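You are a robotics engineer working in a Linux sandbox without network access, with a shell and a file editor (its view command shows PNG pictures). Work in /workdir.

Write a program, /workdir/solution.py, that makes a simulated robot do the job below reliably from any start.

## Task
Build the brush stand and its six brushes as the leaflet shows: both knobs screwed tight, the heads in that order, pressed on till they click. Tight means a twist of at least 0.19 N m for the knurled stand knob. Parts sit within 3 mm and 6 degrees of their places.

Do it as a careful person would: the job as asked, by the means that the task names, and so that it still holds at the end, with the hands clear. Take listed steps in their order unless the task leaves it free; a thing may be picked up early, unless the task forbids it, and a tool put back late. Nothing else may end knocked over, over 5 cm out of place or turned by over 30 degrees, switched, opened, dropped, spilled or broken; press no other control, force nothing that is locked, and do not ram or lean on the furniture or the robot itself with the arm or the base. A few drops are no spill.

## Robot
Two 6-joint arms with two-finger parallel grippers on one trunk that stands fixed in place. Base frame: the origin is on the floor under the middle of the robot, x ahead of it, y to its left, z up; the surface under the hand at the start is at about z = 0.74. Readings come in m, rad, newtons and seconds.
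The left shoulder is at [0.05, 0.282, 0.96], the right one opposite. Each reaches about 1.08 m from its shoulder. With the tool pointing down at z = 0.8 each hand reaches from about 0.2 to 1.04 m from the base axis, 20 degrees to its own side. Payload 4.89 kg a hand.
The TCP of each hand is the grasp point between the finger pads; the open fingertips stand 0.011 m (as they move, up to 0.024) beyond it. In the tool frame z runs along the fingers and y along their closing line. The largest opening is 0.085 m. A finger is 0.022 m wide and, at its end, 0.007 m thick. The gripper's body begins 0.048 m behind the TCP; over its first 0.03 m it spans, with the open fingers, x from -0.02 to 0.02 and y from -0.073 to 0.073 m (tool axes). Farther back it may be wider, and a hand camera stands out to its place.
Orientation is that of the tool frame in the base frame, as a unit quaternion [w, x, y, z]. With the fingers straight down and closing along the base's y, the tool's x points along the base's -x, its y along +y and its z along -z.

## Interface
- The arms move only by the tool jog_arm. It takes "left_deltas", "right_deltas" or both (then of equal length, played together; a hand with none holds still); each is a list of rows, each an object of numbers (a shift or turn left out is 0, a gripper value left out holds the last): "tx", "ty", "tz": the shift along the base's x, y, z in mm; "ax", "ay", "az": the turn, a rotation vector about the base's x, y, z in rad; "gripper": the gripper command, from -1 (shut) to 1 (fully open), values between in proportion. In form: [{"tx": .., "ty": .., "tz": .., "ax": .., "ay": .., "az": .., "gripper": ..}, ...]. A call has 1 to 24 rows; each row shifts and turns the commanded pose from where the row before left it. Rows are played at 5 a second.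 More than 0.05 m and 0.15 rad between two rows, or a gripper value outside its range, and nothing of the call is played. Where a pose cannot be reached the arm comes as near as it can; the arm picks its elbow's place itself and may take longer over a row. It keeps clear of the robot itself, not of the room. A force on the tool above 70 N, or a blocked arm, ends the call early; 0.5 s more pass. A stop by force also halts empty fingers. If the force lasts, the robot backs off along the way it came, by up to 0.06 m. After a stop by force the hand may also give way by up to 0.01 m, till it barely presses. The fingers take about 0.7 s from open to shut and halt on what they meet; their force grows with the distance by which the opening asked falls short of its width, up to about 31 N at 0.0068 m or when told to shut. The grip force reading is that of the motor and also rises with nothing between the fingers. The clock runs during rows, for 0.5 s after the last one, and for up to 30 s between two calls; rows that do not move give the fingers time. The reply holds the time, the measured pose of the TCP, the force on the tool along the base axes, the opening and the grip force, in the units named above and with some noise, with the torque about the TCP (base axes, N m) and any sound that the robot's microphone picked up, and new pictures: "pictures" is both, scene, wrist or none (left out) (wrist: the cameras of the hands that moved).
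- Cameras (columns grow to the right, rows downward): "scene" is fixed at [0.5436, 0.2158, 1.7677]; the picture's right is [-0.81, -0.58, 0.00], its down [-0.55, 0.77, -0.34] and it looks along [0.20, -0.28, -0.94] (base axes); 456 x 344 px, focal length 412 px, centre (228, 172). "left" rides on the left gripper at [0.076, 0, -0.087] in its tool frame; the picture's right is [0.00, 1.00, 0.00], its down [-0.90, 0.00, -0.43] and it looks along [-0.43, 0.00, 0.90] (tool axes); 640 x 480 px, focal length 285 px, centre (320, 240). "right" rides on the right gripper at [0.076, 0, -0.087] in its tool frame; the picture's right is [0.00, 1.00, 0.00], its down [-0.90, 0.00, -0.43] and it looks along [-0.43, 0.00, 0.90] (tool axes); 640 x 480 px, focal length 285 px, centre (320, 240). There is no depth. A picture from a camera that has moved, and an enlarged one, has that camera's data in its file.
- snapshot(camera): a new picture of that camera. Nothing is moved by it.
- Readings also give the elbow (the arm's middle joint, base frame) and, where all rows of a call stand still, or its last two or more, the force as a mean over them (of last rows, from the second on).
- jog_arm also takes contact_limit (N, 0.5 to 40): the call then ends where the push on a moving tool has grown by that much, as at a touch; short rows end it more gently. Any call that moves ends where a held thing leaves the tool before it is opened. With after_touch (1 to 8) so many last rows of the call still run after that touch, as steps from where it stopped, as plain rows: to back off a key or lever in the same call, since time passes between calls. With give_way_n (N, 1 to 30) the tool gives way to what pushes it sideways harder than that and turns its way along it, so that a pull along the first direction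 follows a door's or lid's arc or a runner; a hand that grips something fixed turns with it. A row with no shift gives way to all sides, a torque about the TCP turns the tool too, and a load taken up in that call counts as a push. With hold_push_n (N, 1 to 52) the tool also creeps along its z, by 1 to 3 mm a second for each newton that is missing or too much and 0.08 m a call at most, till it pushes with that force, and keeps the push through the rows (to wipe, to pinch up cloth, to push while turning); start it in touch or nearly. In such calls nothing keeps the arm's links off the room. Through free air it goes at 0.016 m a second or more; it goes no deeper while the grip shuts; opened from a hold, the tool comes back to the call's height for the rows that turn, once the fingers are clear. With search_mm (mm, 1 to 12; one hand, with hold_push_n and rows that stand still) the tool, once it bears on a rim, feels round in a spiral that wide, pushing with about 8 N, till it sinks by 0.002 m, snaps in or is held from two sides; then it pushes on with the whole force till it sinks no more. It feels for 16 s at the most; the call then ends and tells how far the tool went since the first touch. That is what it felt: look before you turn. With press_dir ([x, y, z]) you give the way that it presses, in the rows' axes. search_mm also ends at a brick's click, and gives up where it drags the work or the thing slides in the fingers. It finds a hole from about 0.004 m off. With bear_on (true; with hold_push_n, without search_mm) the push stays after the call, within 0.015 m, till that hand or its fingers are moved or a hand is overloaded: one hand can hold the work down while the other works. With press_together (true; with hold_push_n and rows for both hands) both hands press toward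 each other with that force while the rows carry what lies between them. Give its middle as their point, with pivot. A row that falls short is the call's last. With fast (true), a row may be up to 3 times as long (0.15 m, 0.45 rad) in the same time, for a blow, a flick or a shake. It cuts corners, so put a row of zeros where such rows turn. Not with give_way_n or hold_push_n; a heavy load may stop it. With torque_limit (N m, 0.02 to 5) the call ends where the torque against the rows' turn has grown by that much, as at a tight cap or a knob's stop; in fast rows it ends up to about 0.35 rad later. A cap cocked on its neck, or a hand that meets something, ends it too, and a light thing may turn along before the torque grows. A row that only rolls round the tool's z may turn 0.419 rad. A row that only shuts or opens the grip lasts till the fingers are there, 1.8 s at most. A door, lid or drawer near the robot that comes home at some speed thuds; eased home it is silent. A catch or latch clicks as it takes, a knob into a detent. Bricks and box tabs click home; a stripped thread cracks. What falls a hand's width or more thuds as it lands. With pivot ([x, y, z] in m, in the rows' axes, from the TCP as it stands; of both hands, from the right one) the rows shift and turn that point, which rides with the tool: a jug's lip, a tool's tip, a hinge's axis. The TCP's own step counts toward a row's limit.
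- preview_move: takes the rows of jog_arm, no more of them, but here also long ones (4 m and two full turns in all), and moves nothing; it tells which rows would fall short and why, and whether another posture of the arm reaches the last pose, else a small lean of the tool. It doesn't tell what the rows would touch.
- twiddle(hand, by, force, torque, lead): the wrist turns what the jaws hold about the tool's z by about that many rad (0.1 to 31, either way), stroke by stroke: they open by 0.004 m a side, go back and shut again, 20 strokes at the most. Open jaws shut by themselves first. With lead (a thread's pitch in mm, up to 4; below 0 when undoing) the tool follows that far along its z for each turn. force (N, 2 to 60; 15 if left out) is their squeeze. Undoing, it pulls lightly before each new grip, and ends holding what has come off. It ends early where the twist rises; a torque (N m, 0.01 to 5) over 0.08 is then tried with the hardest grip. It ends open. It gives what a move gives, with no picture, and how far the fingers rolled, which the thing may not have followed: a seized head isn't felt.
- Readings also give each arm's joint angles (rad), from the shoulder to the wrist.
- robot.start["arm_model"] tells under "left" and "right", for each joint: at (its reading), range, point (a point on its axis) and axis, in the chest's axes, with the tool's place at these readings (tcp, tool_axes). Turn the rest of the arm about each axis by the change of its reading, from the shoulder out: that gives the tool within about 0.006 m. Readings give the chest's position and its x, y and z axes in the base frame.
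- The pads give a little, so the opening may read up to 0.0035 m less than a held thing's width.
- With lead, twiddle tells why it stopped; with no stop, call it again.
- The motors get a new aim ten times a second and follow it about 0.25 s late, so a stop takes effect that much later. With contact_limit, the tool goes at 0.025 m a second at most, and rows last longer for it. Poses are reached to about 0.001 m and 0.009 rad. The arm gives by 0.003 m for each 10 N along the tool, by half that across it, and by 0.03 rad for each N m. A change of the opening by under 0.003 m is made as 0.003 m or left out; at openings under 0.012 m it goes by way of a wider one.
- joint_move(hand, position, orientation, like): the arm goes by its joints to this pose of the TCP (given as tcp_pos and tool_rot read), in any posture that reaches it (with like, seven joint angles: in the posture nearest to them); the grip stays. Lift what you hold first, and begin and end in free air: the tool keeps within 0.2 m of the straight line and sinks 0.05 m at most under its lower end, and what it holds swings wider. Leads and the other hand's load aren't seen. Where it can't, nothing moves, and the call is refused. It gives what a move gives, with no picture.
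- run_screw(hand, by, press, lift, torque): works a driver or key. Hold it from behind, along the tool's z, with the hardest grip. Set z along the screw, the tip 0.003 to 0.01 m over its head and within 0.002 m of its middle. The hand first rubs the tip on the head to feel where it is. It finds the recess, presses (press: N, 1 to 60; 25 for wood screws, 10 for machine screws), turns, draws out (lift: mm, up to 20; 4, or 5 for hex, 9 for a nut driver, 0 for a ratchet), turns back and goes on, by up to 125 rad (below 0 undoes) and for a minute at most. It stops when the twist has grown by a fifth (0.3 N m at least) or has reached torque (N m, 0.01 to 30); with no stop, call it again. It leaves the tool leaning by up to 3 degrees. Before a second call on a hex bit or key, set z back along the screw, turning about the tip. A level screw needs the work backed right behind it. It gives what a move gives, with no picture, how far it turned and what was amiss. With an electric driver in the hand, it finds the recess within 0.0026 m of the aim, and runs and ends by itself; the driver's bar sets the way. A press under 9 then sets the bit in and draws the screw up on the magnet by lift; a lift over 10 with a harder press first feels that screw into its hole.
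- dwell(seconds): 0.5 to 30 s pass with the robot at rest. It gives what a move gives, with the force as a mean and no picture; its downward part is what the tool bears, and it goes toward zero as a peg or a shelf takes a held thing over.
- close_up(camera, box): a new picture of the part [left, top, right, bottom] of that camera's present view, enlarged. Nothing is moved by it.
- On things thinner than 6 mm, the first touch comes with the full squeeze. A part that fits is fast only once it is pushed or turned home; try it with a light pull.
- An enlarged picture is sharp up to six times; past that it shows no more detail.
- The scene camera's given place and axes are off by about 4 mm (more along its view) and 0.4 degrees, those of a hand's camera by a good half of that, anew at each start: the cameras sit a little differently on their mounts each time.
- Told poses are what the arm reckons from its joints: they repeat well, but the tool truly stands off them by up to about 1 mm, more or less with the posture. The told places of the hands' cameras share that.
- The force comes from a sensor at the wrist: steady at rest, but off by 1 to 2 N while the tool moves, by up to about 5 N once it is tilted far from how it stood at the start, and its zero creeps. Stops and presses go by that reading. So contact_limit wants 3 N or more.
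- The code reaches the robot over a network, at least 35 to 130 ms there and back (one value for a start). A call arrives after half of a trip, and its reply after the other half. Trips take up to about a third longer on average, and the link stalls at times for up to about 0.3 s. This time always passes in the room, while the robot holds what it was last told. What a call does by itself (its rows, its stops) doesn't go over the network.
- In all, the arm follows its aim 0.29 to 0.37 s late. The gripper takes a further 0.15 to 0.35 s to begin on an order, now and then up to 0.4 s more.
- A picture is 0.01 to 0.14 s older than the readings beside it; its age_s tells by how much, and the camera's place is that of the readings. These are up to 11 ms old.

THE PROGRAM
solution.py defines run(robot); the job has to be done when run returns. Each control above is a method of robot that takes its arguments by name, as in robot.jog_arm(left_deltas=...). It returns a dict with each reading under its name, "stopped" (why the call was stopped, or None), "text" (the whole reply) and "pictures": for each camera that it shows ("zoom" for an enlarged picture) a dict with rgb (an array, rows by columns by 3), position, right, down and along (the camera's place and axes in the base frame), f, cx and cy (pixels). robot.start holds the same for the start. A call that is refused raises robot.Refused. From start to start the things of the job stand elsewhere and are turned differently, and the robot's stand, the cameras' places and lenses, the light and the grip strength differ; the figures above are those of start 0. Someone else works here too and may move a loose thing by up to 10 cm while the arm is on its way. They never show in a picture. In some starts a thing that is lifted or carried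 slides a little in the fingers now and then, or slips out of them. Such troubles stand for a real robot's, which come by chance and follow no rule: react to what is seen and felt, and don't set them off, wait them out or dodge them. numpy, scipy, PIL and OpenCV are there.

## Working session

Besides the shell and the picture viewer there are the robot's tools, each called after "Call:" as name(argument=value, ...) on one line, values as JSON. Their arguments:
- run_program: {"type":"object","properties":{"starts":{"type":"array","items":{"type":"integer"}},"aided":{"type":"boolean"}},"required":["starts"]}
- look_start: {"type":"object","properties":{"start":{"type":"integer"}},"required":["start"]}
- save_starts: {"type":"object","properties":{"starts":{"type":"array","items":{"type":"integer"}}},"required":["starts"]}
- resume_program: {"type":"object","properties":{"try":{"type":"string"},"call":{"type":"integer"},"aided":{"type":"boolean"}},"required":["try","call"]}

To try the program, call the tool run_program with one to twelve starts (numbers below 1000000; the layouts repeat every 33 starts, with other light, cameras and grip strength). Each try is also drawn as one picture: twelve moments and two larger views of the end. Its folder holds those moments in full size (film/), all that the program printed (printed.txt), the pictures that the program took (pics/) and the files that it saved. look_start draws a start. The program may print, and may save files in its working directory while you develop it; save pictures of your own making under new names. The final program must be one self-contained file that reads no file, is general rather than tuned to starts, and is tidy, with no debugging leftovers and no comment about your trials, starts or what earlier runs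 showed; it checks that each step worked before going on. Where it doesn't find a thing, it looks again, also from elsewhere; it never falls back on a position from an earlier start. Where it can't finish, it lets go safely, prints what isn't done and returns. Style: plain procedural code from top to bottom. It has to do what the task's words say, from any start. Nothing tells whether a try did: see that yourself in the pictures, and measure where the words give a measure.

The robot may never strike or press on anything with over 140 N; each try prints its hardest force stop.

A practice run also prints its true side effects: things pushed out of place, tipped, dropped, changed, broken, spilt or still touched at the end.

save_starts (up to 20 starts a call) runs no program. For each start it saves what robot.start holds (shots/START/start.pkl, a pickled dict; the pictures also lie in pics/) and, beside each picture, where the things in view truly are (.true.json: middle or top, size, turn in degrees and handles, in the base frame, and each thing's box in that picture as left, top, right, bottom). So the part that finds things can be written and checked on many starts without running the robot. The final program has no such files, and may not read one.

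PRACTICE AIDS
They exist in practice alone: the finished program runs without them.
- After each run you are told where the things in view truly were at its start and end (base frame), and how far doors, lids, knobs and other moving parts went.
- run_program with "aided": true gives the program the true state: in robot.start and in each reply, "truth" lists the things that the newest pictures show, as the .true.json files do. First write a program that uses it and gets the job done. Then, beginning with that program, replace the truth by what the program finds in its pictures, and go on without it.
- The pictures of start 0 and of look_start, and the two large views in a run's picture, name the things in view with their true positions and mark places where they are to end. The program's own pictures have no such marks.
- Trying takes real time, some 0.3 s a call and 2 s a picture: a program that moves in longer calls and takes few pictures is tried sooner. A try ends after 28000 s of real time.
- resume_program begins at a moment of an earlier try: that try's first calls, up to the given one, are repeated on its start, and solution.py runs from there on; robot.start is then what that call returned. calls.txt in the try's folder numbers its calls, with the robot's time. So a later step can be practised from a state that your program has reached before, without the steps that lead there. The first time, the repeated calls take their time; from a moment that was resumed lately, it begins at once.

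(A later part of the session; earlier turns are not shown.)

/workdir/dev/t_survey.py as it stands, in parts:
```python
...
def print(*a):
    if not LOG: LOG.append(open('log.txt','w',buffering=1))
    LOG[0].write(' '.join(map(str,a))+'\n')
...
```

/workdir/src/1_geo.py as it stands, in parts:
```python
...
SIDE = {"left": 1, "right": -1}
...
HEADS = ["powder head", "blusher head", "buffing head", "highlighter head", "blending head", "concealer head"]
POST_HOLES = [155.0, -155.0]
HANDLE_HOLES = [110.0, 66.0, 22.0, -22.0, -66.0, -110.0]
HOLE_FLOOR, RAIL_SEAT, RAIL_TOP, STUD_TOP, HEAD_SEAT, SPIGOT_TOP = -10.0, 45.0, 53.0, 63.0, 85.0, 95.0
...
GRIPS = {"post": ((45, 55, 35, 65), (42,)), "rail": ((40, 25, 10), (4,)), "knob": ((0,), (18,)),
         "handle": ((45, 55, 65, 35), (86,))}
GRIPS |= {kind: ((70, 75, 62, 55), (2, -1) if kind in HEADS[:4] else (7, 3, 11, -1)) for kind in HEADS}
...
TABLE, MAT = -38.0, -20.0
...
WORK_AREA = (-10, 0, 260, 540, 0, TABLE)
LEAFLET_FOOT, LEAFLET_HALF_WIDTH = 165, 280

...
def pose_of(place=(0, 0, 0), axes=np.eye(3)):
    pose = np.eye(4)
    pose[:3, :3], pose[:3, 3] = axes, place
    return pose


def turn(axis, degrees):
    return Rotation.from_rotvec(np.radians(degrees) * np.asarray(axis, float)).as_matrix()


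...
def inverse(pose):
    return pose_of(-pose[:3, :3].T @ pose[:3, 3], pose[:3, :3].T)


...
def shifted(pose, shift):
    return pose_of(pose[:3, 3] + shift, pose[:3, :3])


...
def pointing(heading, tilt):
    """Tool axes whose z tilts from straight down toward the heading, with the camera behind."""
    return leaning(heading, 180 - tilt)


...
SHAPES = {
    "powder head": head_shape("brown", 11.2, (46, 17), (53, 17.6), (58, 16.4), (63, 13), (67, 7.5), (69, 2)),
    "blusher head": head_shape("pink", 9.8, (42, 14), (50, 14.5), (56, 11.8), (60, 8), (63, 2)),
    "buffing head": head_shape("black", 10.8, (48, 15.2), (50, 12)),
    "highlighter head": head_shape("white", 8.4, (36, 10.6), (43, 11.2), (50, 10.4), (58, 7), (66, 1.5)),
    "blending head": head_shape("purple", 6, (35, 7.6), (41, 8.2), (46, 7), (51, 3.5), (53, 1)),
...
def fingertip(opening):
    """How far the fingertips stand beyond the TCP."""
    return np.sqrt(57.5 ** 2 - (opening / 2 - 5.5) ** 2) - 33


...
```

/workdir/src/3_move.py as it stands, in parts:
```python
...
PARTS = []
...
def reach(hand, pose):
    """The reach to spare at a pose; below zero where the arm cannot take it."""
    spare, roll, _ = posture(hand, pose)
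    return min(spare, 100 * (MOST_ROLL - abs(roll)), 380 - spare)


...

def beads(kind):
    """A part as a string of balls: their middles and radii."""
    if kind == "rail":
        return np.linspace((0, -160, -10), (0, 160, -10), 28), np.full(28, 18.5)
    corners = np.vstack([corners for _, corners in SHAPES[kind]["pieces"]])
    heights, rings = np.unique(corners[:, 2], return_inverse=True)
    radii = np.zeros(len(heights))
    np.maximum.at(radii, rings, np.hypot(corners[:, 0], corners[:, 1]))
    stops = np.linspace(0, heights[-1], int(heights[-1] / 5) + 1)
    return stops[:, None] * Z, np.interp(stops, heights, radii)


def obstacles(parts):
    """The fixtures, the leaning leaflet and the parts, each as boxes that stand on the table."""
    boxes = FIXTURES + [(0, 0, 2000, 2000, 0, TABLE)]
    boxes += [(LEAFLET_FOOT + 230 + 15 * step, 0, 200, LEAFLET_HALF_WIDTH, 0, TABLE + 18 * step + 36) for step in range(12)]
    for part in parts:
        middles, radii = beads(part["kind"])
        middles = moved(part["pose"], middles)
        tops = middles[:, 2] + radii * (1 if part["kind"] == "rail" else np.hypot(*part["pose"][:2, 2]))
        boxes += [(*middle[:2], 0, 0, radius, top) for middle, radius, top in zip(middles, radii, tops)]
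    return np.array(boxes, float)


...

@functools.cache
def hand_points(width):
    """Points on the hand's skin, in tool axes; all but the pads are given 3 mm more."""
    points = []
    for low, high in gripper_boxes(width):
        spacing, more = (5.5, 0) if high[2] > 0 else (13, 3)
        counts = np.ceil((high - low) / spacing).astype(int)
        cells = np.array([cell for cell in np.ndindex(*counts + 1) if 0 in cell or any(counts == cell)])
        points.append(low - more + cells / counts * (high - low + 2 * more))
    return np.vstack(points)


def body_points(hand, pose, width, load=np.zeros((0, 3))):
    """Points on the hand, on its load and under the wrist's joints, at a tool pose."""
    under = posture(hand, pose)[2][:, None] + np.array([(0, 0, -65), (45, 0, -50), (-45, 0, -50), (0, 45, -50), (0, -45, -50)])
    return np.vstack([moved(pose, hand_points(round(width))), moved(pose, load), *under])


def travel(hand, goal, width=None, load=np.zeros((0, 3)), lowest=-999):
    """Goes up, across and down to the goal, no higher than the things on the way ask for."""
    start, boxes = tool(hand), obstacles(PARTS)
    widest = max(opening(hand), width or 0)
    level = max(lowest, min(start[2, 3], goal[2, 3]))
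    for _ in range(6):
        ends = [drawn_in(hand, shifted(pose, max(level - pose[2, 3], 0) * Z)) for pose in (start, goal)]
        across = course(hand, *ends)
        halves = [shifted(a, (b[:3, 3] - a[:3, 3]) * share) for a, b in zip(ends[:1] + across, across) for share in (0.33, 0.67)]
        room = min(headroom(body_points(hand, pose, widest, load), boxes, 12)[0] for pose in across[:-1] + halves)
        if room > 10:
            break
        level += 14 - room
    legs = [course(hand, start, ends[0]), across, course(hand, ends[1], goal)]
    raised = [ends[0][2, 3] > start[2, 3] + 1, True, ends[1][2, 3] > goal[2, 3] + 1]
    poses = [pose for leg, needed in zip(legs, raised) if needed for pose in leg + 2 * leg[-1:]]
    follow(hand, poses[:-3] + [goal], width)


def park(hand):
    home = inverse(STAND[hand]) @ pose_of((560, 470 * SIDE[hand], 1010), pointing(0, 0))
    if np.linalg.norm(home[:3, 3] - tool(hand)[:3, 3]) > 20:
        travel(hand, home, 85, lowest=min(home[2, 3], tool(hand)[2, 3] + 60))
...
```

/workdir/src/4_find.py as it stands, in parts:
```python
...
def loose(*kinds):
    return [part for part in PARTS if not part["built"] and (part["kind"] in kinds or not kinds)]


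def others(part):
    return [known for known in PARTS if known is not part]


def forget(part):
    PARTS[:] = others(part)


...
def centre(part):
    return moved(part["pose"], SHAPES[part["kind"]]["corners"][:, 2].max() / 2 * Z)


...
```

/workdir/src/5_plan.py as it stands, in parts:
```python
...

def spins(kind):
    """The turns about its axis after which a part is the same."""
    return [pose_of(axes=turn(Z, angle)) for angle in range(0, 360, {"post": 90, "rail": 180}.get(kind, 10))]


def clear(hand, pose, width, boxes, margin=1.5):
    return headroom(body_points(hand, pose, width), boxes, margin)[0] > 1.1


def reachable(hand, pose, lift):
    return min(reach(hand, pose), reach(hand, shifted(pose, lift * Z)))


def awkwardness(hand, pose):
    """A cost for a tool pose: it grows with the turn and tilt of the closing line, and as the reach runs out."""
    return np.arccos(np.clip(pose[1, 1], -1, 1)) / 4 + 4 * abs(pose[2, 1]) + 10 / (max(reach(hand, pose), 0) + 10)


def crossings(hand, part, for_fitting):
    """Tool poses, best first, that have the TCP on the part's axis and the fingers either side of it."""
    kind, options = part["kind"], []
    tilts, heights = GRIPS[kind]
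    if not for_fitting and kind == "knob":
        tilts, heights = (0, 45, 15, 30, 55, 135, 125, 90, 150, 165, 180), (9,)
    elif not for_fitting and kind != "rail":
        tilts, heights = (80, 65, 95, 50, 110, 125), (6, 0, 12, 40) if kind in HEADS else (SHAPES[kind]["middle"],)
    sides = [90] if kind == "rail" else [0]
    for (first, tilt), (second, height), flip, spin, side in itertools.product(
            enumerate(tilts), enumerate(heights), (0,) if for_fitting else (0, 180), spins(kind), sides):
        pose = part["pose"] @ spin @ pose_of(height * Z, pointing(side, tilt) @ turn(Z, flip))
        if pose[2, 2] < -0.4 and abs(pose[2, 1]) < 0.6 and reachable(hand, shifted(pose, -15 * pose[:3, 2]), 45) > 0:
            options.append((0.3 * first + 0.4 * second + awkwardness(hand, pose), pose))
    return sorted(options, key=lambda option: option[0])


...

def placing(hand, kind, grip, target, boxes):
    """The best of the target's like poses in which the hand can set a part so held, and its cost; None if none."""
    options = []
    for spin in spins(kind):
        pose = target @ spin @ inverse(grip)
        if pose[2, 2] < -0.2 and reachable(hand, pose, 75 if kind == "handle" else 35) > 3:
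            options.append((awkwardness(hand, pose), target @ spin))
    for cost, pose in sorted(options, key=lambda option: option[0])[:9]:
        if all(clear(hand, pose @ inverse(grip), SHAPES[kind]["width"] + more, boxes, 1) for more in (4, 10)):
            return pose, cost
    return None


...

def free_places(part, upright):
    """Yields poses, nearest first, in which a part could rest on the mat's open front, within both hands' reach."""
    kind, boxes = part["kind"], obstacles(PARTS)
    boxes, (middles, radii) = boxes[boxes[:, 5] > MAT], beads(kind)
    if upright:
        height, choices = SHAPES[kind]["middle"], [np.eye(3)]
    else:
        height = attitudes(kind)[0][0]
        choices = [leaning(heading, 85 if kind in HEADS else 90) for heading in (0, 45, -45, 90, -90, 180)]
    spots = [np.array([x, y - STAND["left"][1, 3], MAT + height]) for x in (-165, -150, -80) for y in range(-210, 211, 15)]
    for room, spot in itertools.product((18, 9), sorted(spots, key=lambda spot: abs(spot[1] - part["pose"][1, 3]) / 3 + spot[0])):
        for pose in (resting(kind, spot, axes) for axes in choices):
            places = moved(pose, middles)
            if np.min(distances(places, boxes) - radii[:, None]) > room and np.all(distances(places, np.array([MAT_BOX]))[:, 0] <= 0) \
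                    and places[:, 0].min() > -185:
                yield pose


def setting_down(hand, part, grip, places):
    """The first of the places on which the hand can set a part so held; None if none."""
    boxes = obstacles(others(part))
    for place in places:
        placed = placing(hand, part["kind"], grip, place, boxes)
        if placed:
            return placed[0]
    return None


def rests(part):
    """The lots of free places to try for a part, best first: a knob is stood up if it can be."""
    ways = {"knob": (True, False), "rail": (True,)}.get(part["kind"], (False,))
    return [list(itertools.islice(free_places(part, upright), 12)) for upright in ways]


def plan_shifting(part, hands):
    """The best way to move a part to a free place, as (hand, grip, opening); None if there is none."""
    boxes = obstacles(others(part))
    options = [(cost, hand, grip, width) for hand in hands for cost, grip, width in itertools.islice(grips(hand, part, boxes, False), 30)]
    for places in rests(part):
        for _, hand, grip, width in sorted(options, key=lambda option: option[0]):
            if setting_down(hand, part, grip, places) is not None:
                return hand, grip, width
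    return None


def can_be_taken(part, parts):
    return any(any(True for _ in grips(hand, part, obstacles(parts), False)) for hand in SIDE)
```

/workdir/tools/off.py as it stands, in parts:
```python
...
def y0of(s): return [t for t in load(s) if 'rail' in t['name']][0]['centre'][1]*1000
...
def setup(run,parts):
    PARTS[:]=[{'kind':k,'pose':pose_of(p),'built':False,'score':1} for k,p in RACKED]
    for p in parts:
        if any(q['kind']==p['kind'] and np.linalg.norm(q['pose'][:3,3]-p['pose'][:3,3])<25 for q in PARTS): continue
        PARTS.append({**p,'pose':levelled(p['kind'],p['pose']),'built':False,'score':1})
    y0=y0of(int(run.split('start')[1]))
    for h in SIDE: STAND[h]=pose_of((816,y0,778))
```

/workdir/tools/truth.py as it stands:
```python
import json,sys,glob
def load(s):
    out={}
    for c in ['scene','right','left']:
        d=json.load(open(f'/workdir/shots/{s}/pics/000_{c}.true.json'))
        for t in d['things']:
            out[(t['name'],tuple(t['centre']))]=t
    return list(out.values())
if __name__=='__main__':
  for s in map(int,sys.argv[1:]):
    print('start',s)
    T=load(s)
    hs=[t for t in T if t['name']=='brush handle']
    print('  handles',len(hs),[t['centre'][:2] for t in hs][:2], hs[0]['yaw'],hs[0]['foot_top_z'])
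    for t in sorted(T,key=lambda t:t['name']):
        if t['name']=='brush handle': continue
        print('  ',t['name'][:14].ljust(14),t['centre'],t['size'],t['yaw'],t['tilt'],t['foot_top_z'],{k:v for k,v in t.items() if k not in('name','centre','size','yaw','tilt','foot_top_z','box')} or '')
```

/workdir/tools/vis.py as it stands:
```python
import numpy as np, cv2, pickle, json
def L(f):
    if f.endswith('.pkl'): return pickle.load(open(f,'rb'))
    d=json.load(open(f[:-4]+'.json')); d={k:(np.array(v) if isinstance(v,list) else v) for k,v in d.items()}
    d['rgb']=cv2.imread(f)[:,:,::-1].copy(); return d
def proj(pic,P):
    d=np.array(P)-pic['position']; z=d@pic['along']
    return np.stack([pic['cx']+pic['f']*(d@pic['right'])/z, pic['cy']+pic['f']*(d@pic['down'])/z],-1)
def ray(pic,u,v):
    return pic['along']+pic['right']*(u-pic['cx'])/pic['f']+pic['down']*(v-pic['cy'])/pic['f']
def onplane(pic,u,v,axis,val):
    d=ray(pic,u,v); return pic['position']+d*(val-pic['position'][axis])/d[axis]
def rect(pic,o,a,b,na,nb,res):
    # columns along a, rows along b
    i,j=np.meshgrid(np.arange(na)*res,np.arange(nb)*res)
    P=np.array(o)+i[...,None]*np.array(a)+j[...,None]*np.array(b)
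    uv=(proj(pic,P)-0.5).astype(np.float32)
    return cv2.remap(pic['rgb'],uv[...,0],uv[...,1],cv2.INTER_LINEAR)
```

View /workdir/v/m.png

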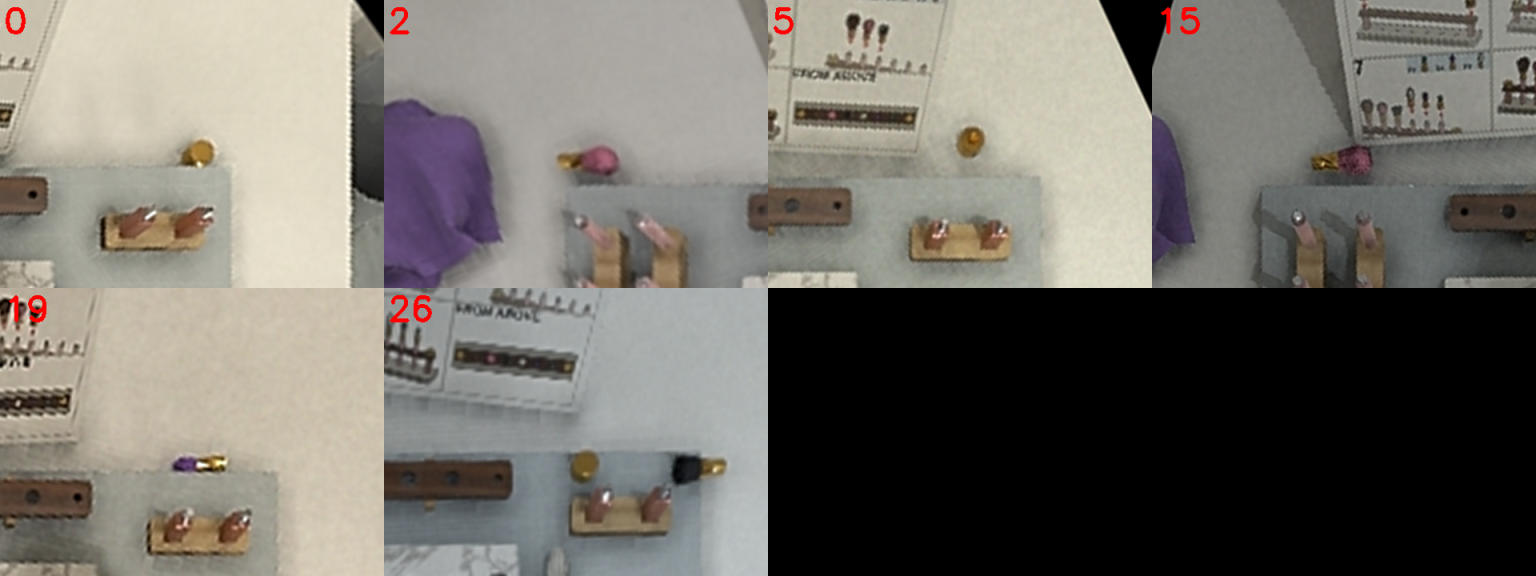

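```bash
cd /workdir && python - <<'E'
p='src/5_plan.py'; s=open(p).read()
a=s.index("def crossings("); b=s.index("def placing(")
s=s[:a]+'''@functools.cache
def crossings(kind, for_fitting):
    """Tool poses in a part's frame that have the fingers either side of it and the TCP level with its axis, each
    with a cost and the width between the fingers. Any that holds it will do for shifting a part."""
    (tilts, heights), held, size = GRIPS[kind], SHAPES[kind]["width"], SHAPES[kind]["corners"][:, 2].max()
    middles, radii = beads(kind)
    stations = [(height, held) for height in heights]
    if not for_fitting and kind == "knob":
        tilts, stations = (0, 45, 15, 30, 55, 135, 125, 90, 150, 165, 180), [(9, held)]
    elif not for_fitting and kind in HEADS:
        tilts = (80, 65, 95, 50, 110, 125)
        stations = [(6, held), (0, held), (-4, held), (middles[radii[7:].argmax() + 7, 2], 2 * radii[7:].max())]
    elif not for_fitting and kind != "rail":
        tilts, stations = (80, 65, 95, 50, 110, 125), [(size / 2, held), (size / 4, held)]
    ways = [(0.3 * first + 0.4 * second, pose_of(height * Z, pointing(90 * (kind == "rail"), tilt)), width)
            for first, tilt in enumerate(tilts) for second, (height, width) in enumerate(stations)]
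    if not for_fitting and size < 72 and kind != "rail":
        ways += [(3 + abs(aside) / 5, pose_of((0, aside, size / 2), np.column_stack([Y, Z, X])), size) for aside in (0, 5, -5)]
    flips = [pose_of(axes=turn(Z, angle)) for angle in ((0,) if for_fitting else (0, 180))]
    return [(cost, spin @ pose @ flip, width) for cost, pose, width in ways for spin in spins(kind) for flip in flips]


def grips(hand, part, boxes, for_fitting, margin=1.5):
    """Yields ways to take a part without touching the boxes, best first."""
    kind, options = part["kind"], []
    for cost, crossing, held in crossings(kind, for_fitting):
        pose = part["pose"] @ crossing
        if pose[2, 2] < -0.4 and abs(pose[2, 1]) < 0.6 and reach(hand, pose) > -15:
            options.append((cost + awkwardness(hand, pose), pose, held))
    depths = (24, 12) * (kind in ("post", "handle")) + (8, 6.5, 5.5, 4.5, 3.5)
    if for_fitting and kind == "knob":
        depths = (11, 8)
    for cost, crossing, held in sorted(options, key=lambda option: option[0]):
        poses = [shifted(crossing, (depth - fingertip(held)) * crossing[:3, 2]) for depth in depths]
        poses = [pose for pose in poses if reachable(hand, pose, 45) > 3]
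        if not poses or not clear(hand, poses[-1], held, boxes, margin):
            continue
        lengthwise = abs(crossing[:3, 1] @ part["pose"][:3, 2]) > 0.9
        around = boxes if lengthwise else np.vstack([boxes, obstacles([part])])
        for pose, width in itertools.product(poses, held + np.array([14, 9, 3 + 2 * margin, 22])):
            if width < 85 and clear(hand, pose, width, around, margin) and clear(hand, pose, held, boxes, margin):
                yield {"hand": hand, "cost": cost, "grip": inverse(pose) @ part["pose"], "held": held, "width": width}
                break


'''+s[b:]
a=s.index("def placing("); b=s.index("def free_places(")
s=s[:a]+'''def placing(kind, way, target, boxes):
    """The best of the target's like poses in which a part so held can be set, and its cost; None if none."""
    hand, options = way["hand"], []
    for spin in spins(kind):
        pose = target @ spin @ inverse(way["grip"])
        if pose[2, 2] < -0.2 and reachable(hand, pose, 75 if kind == "handle" else 35) > 3:
            options.append((awkwardness(hand, pose), target @ spin, pose))
    for cost, like, pose in sorted(options, key=lambda option: option[0])[:9]:
        if all(clear(hand, pose, way["held"] + more, boxes, 1) for more in (4, 10)):
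            return like, cost
    return None


def plan_fitting(part, target, hands):
    """The best way to take a part straight to its target; None if there is none."""
    boxes, ways = obstacles(others(part)), []
    for hand in hands:
        for way in itertools.islice(grips(hand, part, boxes, True), 12):
            placed = placing(part["kind"], way, target, boxes)
            if placed:
                ways.append(way | {"cost": way["cost"] + placed[1]})
                break
    return min(ways, key=lambda way: way["cost"], default=None)


'''+s[b:]
a=s.index("def setting_down(")
s=s[:a]+'''def rests(part):
    """The lots of free places to try for a part, best first: a knob is stood up if it can be."""
    ways = {"knob": (True, False), "rail": (True,)}.get(part["kind"], (False,))
    return [list(itertools.islice(free_places(part, upright), 12)) for upright in ways]


def setting_down(part, way, places):
    """The first of the places on which a part so held can be set; None if none."""
    boxes = obstacles(others(part))
    for place in places:
        placed = placing(part["kind"], way, place, boxes)
        if placed:
            return placed[0]
    return None


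def plan_shifting(part, hands):
    """The best way to move a part to a free place; None if there is none."""
    boxes, lots = obstacles(others(part)), rests(part)
    for margin in (1.5, 0.5):
        ways = [way for hand in hands for way in itertools.islice(grips(hand, part, boxes, False, margin), 30)]
        for places, way in itertools.product(lots, sorted(ways, key=lambda way: way["cost"])):
            if setting_down(part, way, places) is not None:
                return way
    return None


def can_be_taken(part, parts):
    return any(next(grips(hand, part, obstacles(parts), False), None) for hand in SIDE)
'''
s=s.replace("def spins(kind):","@functools.cache\ndef spins(kind):")
open(p,'w').write(s)
p='src/3_move.py'; s=open(p).read()
s=s.replace("def beads(kind):","@functools.cache\ndef beads(kind):")
s=s.replace("[(LEAFLET_FOOT + 230 + 15 * step, 0, 200, LEAFLET_HALF_WIDTH, 0, TABLE + 18 * step + 36) for step in range(12)]","[(LEAFLET_FOOT + 200 + 12 * step, 0, 200, LEAFLET_HALF_WIDTH, 0, TABLE + 14 * step + 14) for step in range(18)]")
s=s.replace('''    corners = np.vstack([corners for _, corners in SHAPES[kind]["pieces"]])
''','''    corners = SHAPES[kind]["corners"]
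''')
open(p,'w').write(s)
E
sed -i 's/LEAFLET_FOOT, LEAFLET_HALF_WIDTH = 165, 280/LEAFLET_FOOT, LEAFLET_HALF_WIDTH = 180, 270/' src/1_geo.py
cat > /tmp/p.py <<'E'
exec(open('/workdir/tools/off.py').read())
import time
A=pickle.load(open('/workdir/dev/parts024.pk','rb'))
def desc(part,w):
    if not w: return 'NONE'
    g=w['grip']; t=part['pose']@inverse(g); gi=inverse(g)
    return f"{w['hand'][0]} T{np.degrees(np.arccos(np.clip(-gi[2,2],-1,1))):.0f} tilt{np.degrees(np.arccos(min(1,-t[2,2]))):.0f} side{np.degrees(np.arcsin(t[2,1])):.0f} {w['held']:.0f}/{w['width']:.0f}"
def B(k,p): return {'kind':k,'pose':pose_of(p),'built':True,'score':1}
for run,parts in A.items():
    setup(run,[p for p in parts if not(p['kind']=='knob' and abs(p['pose'][1,3]-25)<15 and run.endswith('21'))])
    jobs=[('post',(0,y,HOLE_FLOOR)) for y in POST_HOLES]+[('rail',(0,0,RAIL_SEAT))]+[('knob',(0,y,RAIL_TOP)) for y in POST_HOLES]+[('handle',(0,y,HOLE_FLOOR)) for y in HANDLE_HOLES[::-1]]+[(k,(0,y,HEAD_SEAT)) for k,y in zip(HEADS,HANDLE_HOLES)]
    out=[]; t0=time.time(); final=[B(*j) for j in jobs]
    for n,(k,t) in enumerate(jobs):
        if n in (0,5):
            for part in loose(*HEADS):
                if not can_be_taken(part,final):
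                    w=plan_shifting(part,SIDE); out.append(f'EARLY{n} '+part['kind'][:4]+' '+desc(part,w))
                    if w: part['pose']=setting_down(part,w,rests(part)[0])
        part=loose(k)[0]; plan=plan_fitting(part,pose_of(t),SIDE); d=desc(part,plan)
        if not plan: out.append(k[:4]+' shift:'+desc(part,plan_shifting(part,SIDE)))
        forget(part); PARTS.append(B(k,t))
    print(run[9:],round(time.time()-t0),' | '.join(out))
E
python /tmp/p.py; python - <<'E'
import cv2,numpy as np
a=[cv2.imread(f'/workdir/runs/004_start20/leafz{i}.png')[::-1,::-1] for i in range(4)]
cv2.imwrite('/workdir/v/m.png',np.vstack([np.hstack(a[:2]),np.hstack(a[2:])]))
E
```

```text
14 64 EARLY0 powd NONE | EARLY0 blus NONE | knob shift:r T0 tilt10 side0 26/40 | EARLY5 powd NONE | EARLY5 blus NONE | hand shift:NONE | powd shift:NONE | blus shift:NONE
15 23 EARLY0 blus NONE | EARLY5 blus NONE | powd shift:r T80 tilt1 side-0 16/30 | blus shift:NONE
21 55 EARLY0 conc NONE | knob shift:r T0 tilt0 side0 26/40 | EARLY5 conc NONE | hand shift:NONE | blus shift:r T90 tilt13 side8 63/77 | blen shift:r T90 tilt10 side1 53/67 | conc shift:NONE
24 39 knob shift:r T0 tilt0 side0 26/40 | knob shift:NONE | hand shift:NONE | conc shift:l T95 tilt10 side-10 16/30
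26 32 knob shift:r T0 tilt0 side0 26/40 | hand shift:NONE | blus shift:l T95 tilt12 side0 16/30 | high shift:r T95 tilt10 side0 16/30
29 13 knob shift:r T90 tilt2 side-0 26/40
32 44 knob shift:r T0 tilt0 side0 26/40 | knob shift:r T55 tilt37 side10 26/40 | hand shift:NONE | high shift:r T80 tilt4 side-0 22/36 | conc shift:l T95 tilt0 side0 13/27
5 92 EARLY0 powd NONE | knob shift:r T0 tilt0 side0 26/40 | knob shift:r T15 tilt15 side0 26/40 | EARLY5 powd NONE | hand shift:NONE | hand shift:NONE | powd shift:NONE | blus shift:l T80 tilt2 side-0 29/43 | blen shift:r T80 tilt10 side-0 16/30
```

View /workdir/v/m.png

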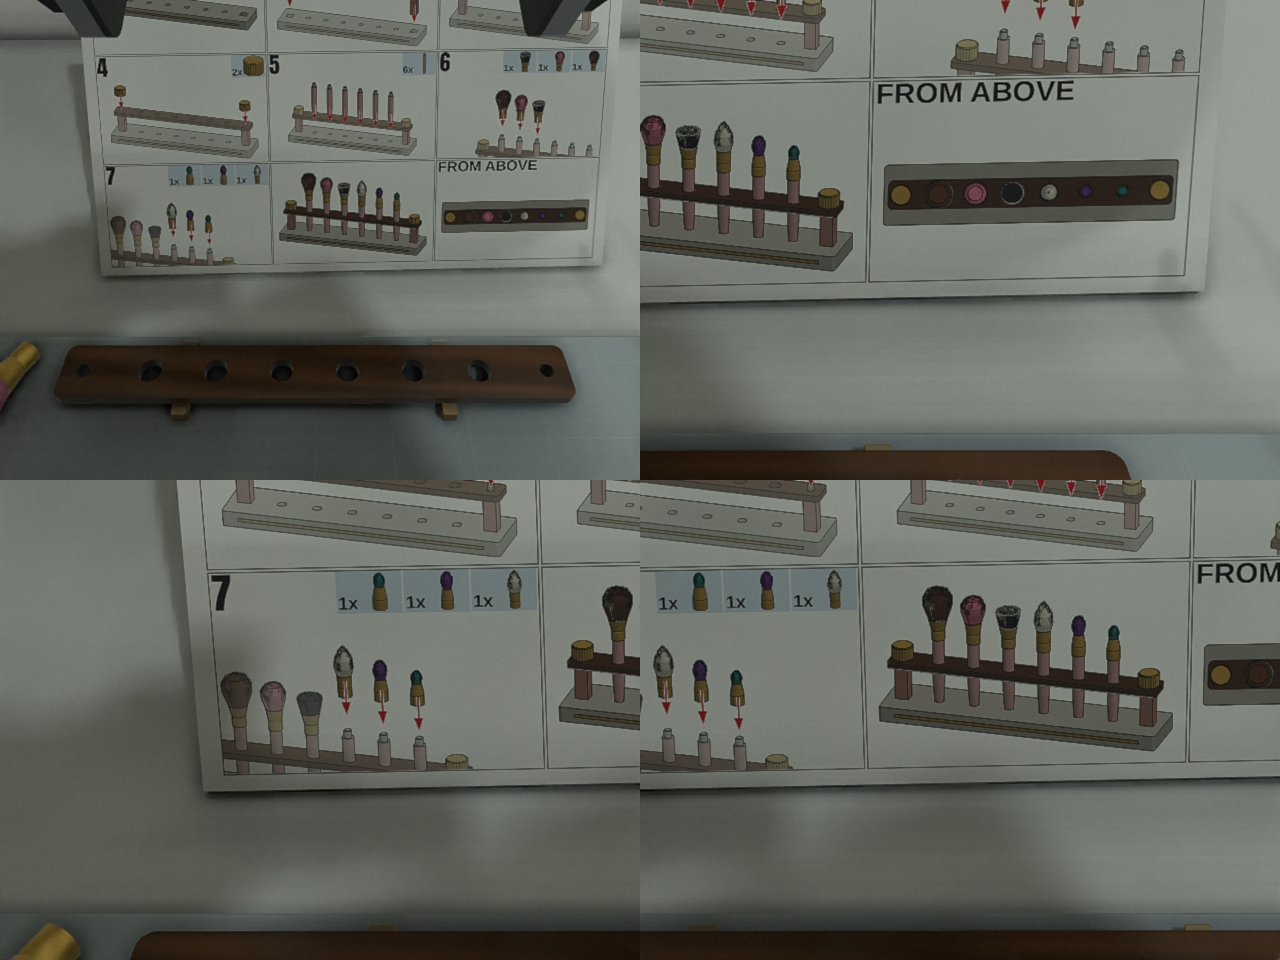

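```bash
cd /workdir && sed -i 's/"handle": ((45, 55, 65, 35), (86,))/"handle": ((45, 55, 65, 35), (89,))/' src/1_geo.py && python - <<'E'
exec(open('/workdir/tools/off.py').read())
A=pickle.load(open('/workdir/dev/parts024.pk','rb'))
def B(k,p): return {'kind':k,'pose':pose_of(p),'built':True,'score':1}
for s,k in ((14,'blusher'),(14,'powder'),(5,'powder'),(15,'blusher'),(21,'concealer')):
    run=f'024_start{s}'; setup(run,A[run]); part=loose(k+' head')[0]
    print(s,k,part['pose'][:3,3],part['pose'][:3,2],[len(list(grips(h,part,obstacles(others(part)),False))) for h in SIDE],[len(list(grips(h,part,obstacles([]),False))) for h in SIDE],len(rests(part)[0]))
    print('    truth',[ (np.array(t['centre'])*1000-(816,y0of(s),778),t['tilt']) for t in load(s) if k in t['name']], centre(part))
setup('024_start14',A['024_start14'])
for p in loose('post','rail'): forget(p)
PARTS+=[B('post',(0,y,-10)) for y in POST_HOLES]+[B('rail',(0,0,45))]+[B('knob',(0,y,53)) for y in POST_HOLES]
for y in HANDLE_HOLES[::-1]:
    part=loose('handle')[0]; w=plan_fitting(part,pose_of((0,y,-10)),SIDE); print(y,w and (w['hand'],w['width'],inverse(w['grip'])[:3,3])); forget(part); PARTS.append(B('handle',(0,y,-10)))
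E
```

```text
14 blusher [-218.36  238.04  -30.64] [0.85 0.51 0.14] [0, 0] [0, 0] 12
    truth [(array([-191.,  247.,   -9.]), 79)] [-191.69  254.23  -26.28]
14 powder [-24.26 229.68 -10.98] [ 0.88 -0.43  0.18] [0, 0] [0, 0] 12
    truth [(array([  6., 215.,  -6.]), 79)] [  6.26 214.89  -4.67]
5 powder [-204.78   88.22  -28.27] [-0.53 -0.85 -0.04] [0, 0] [0, 0] 12
    truth [(array([-222.,   61.,  -18.]), 98)] [-223.14   59.04  -29.54]
15 blusher [167.39 312.67 -31.09] [ 0.02 -0.99  0.1 ] [0, 0] [0, 0] 12
    truth [(array([167., 281., -26.]), 83)] [168.1  281.35 -27.87]
21 concealer [  71.63 -124.75  -11.8 ] [-0.45 -0.89 -0.07] [0, 0] [0, 20] 12
    truth [] [  61.4  -144.72  -13.4 ]
-110.0 ('left', np.float64(19.5), array([-12.85,   7.42, 103.84]))
-66.0 ('left', np.float64(27.5), array([-3.02, -8.3 , 97.83]))
-22.0 ('left', np.float64(19.5), array([-12.85,   7.42, 103.84]))
22.0 ('right', np.float64(27.5), array([-0.31, -0.26, 89.28]))
66.0 ('left', np.float64(19.5), array([-12.85,   7.42, 103.84]))
110.0 None
```

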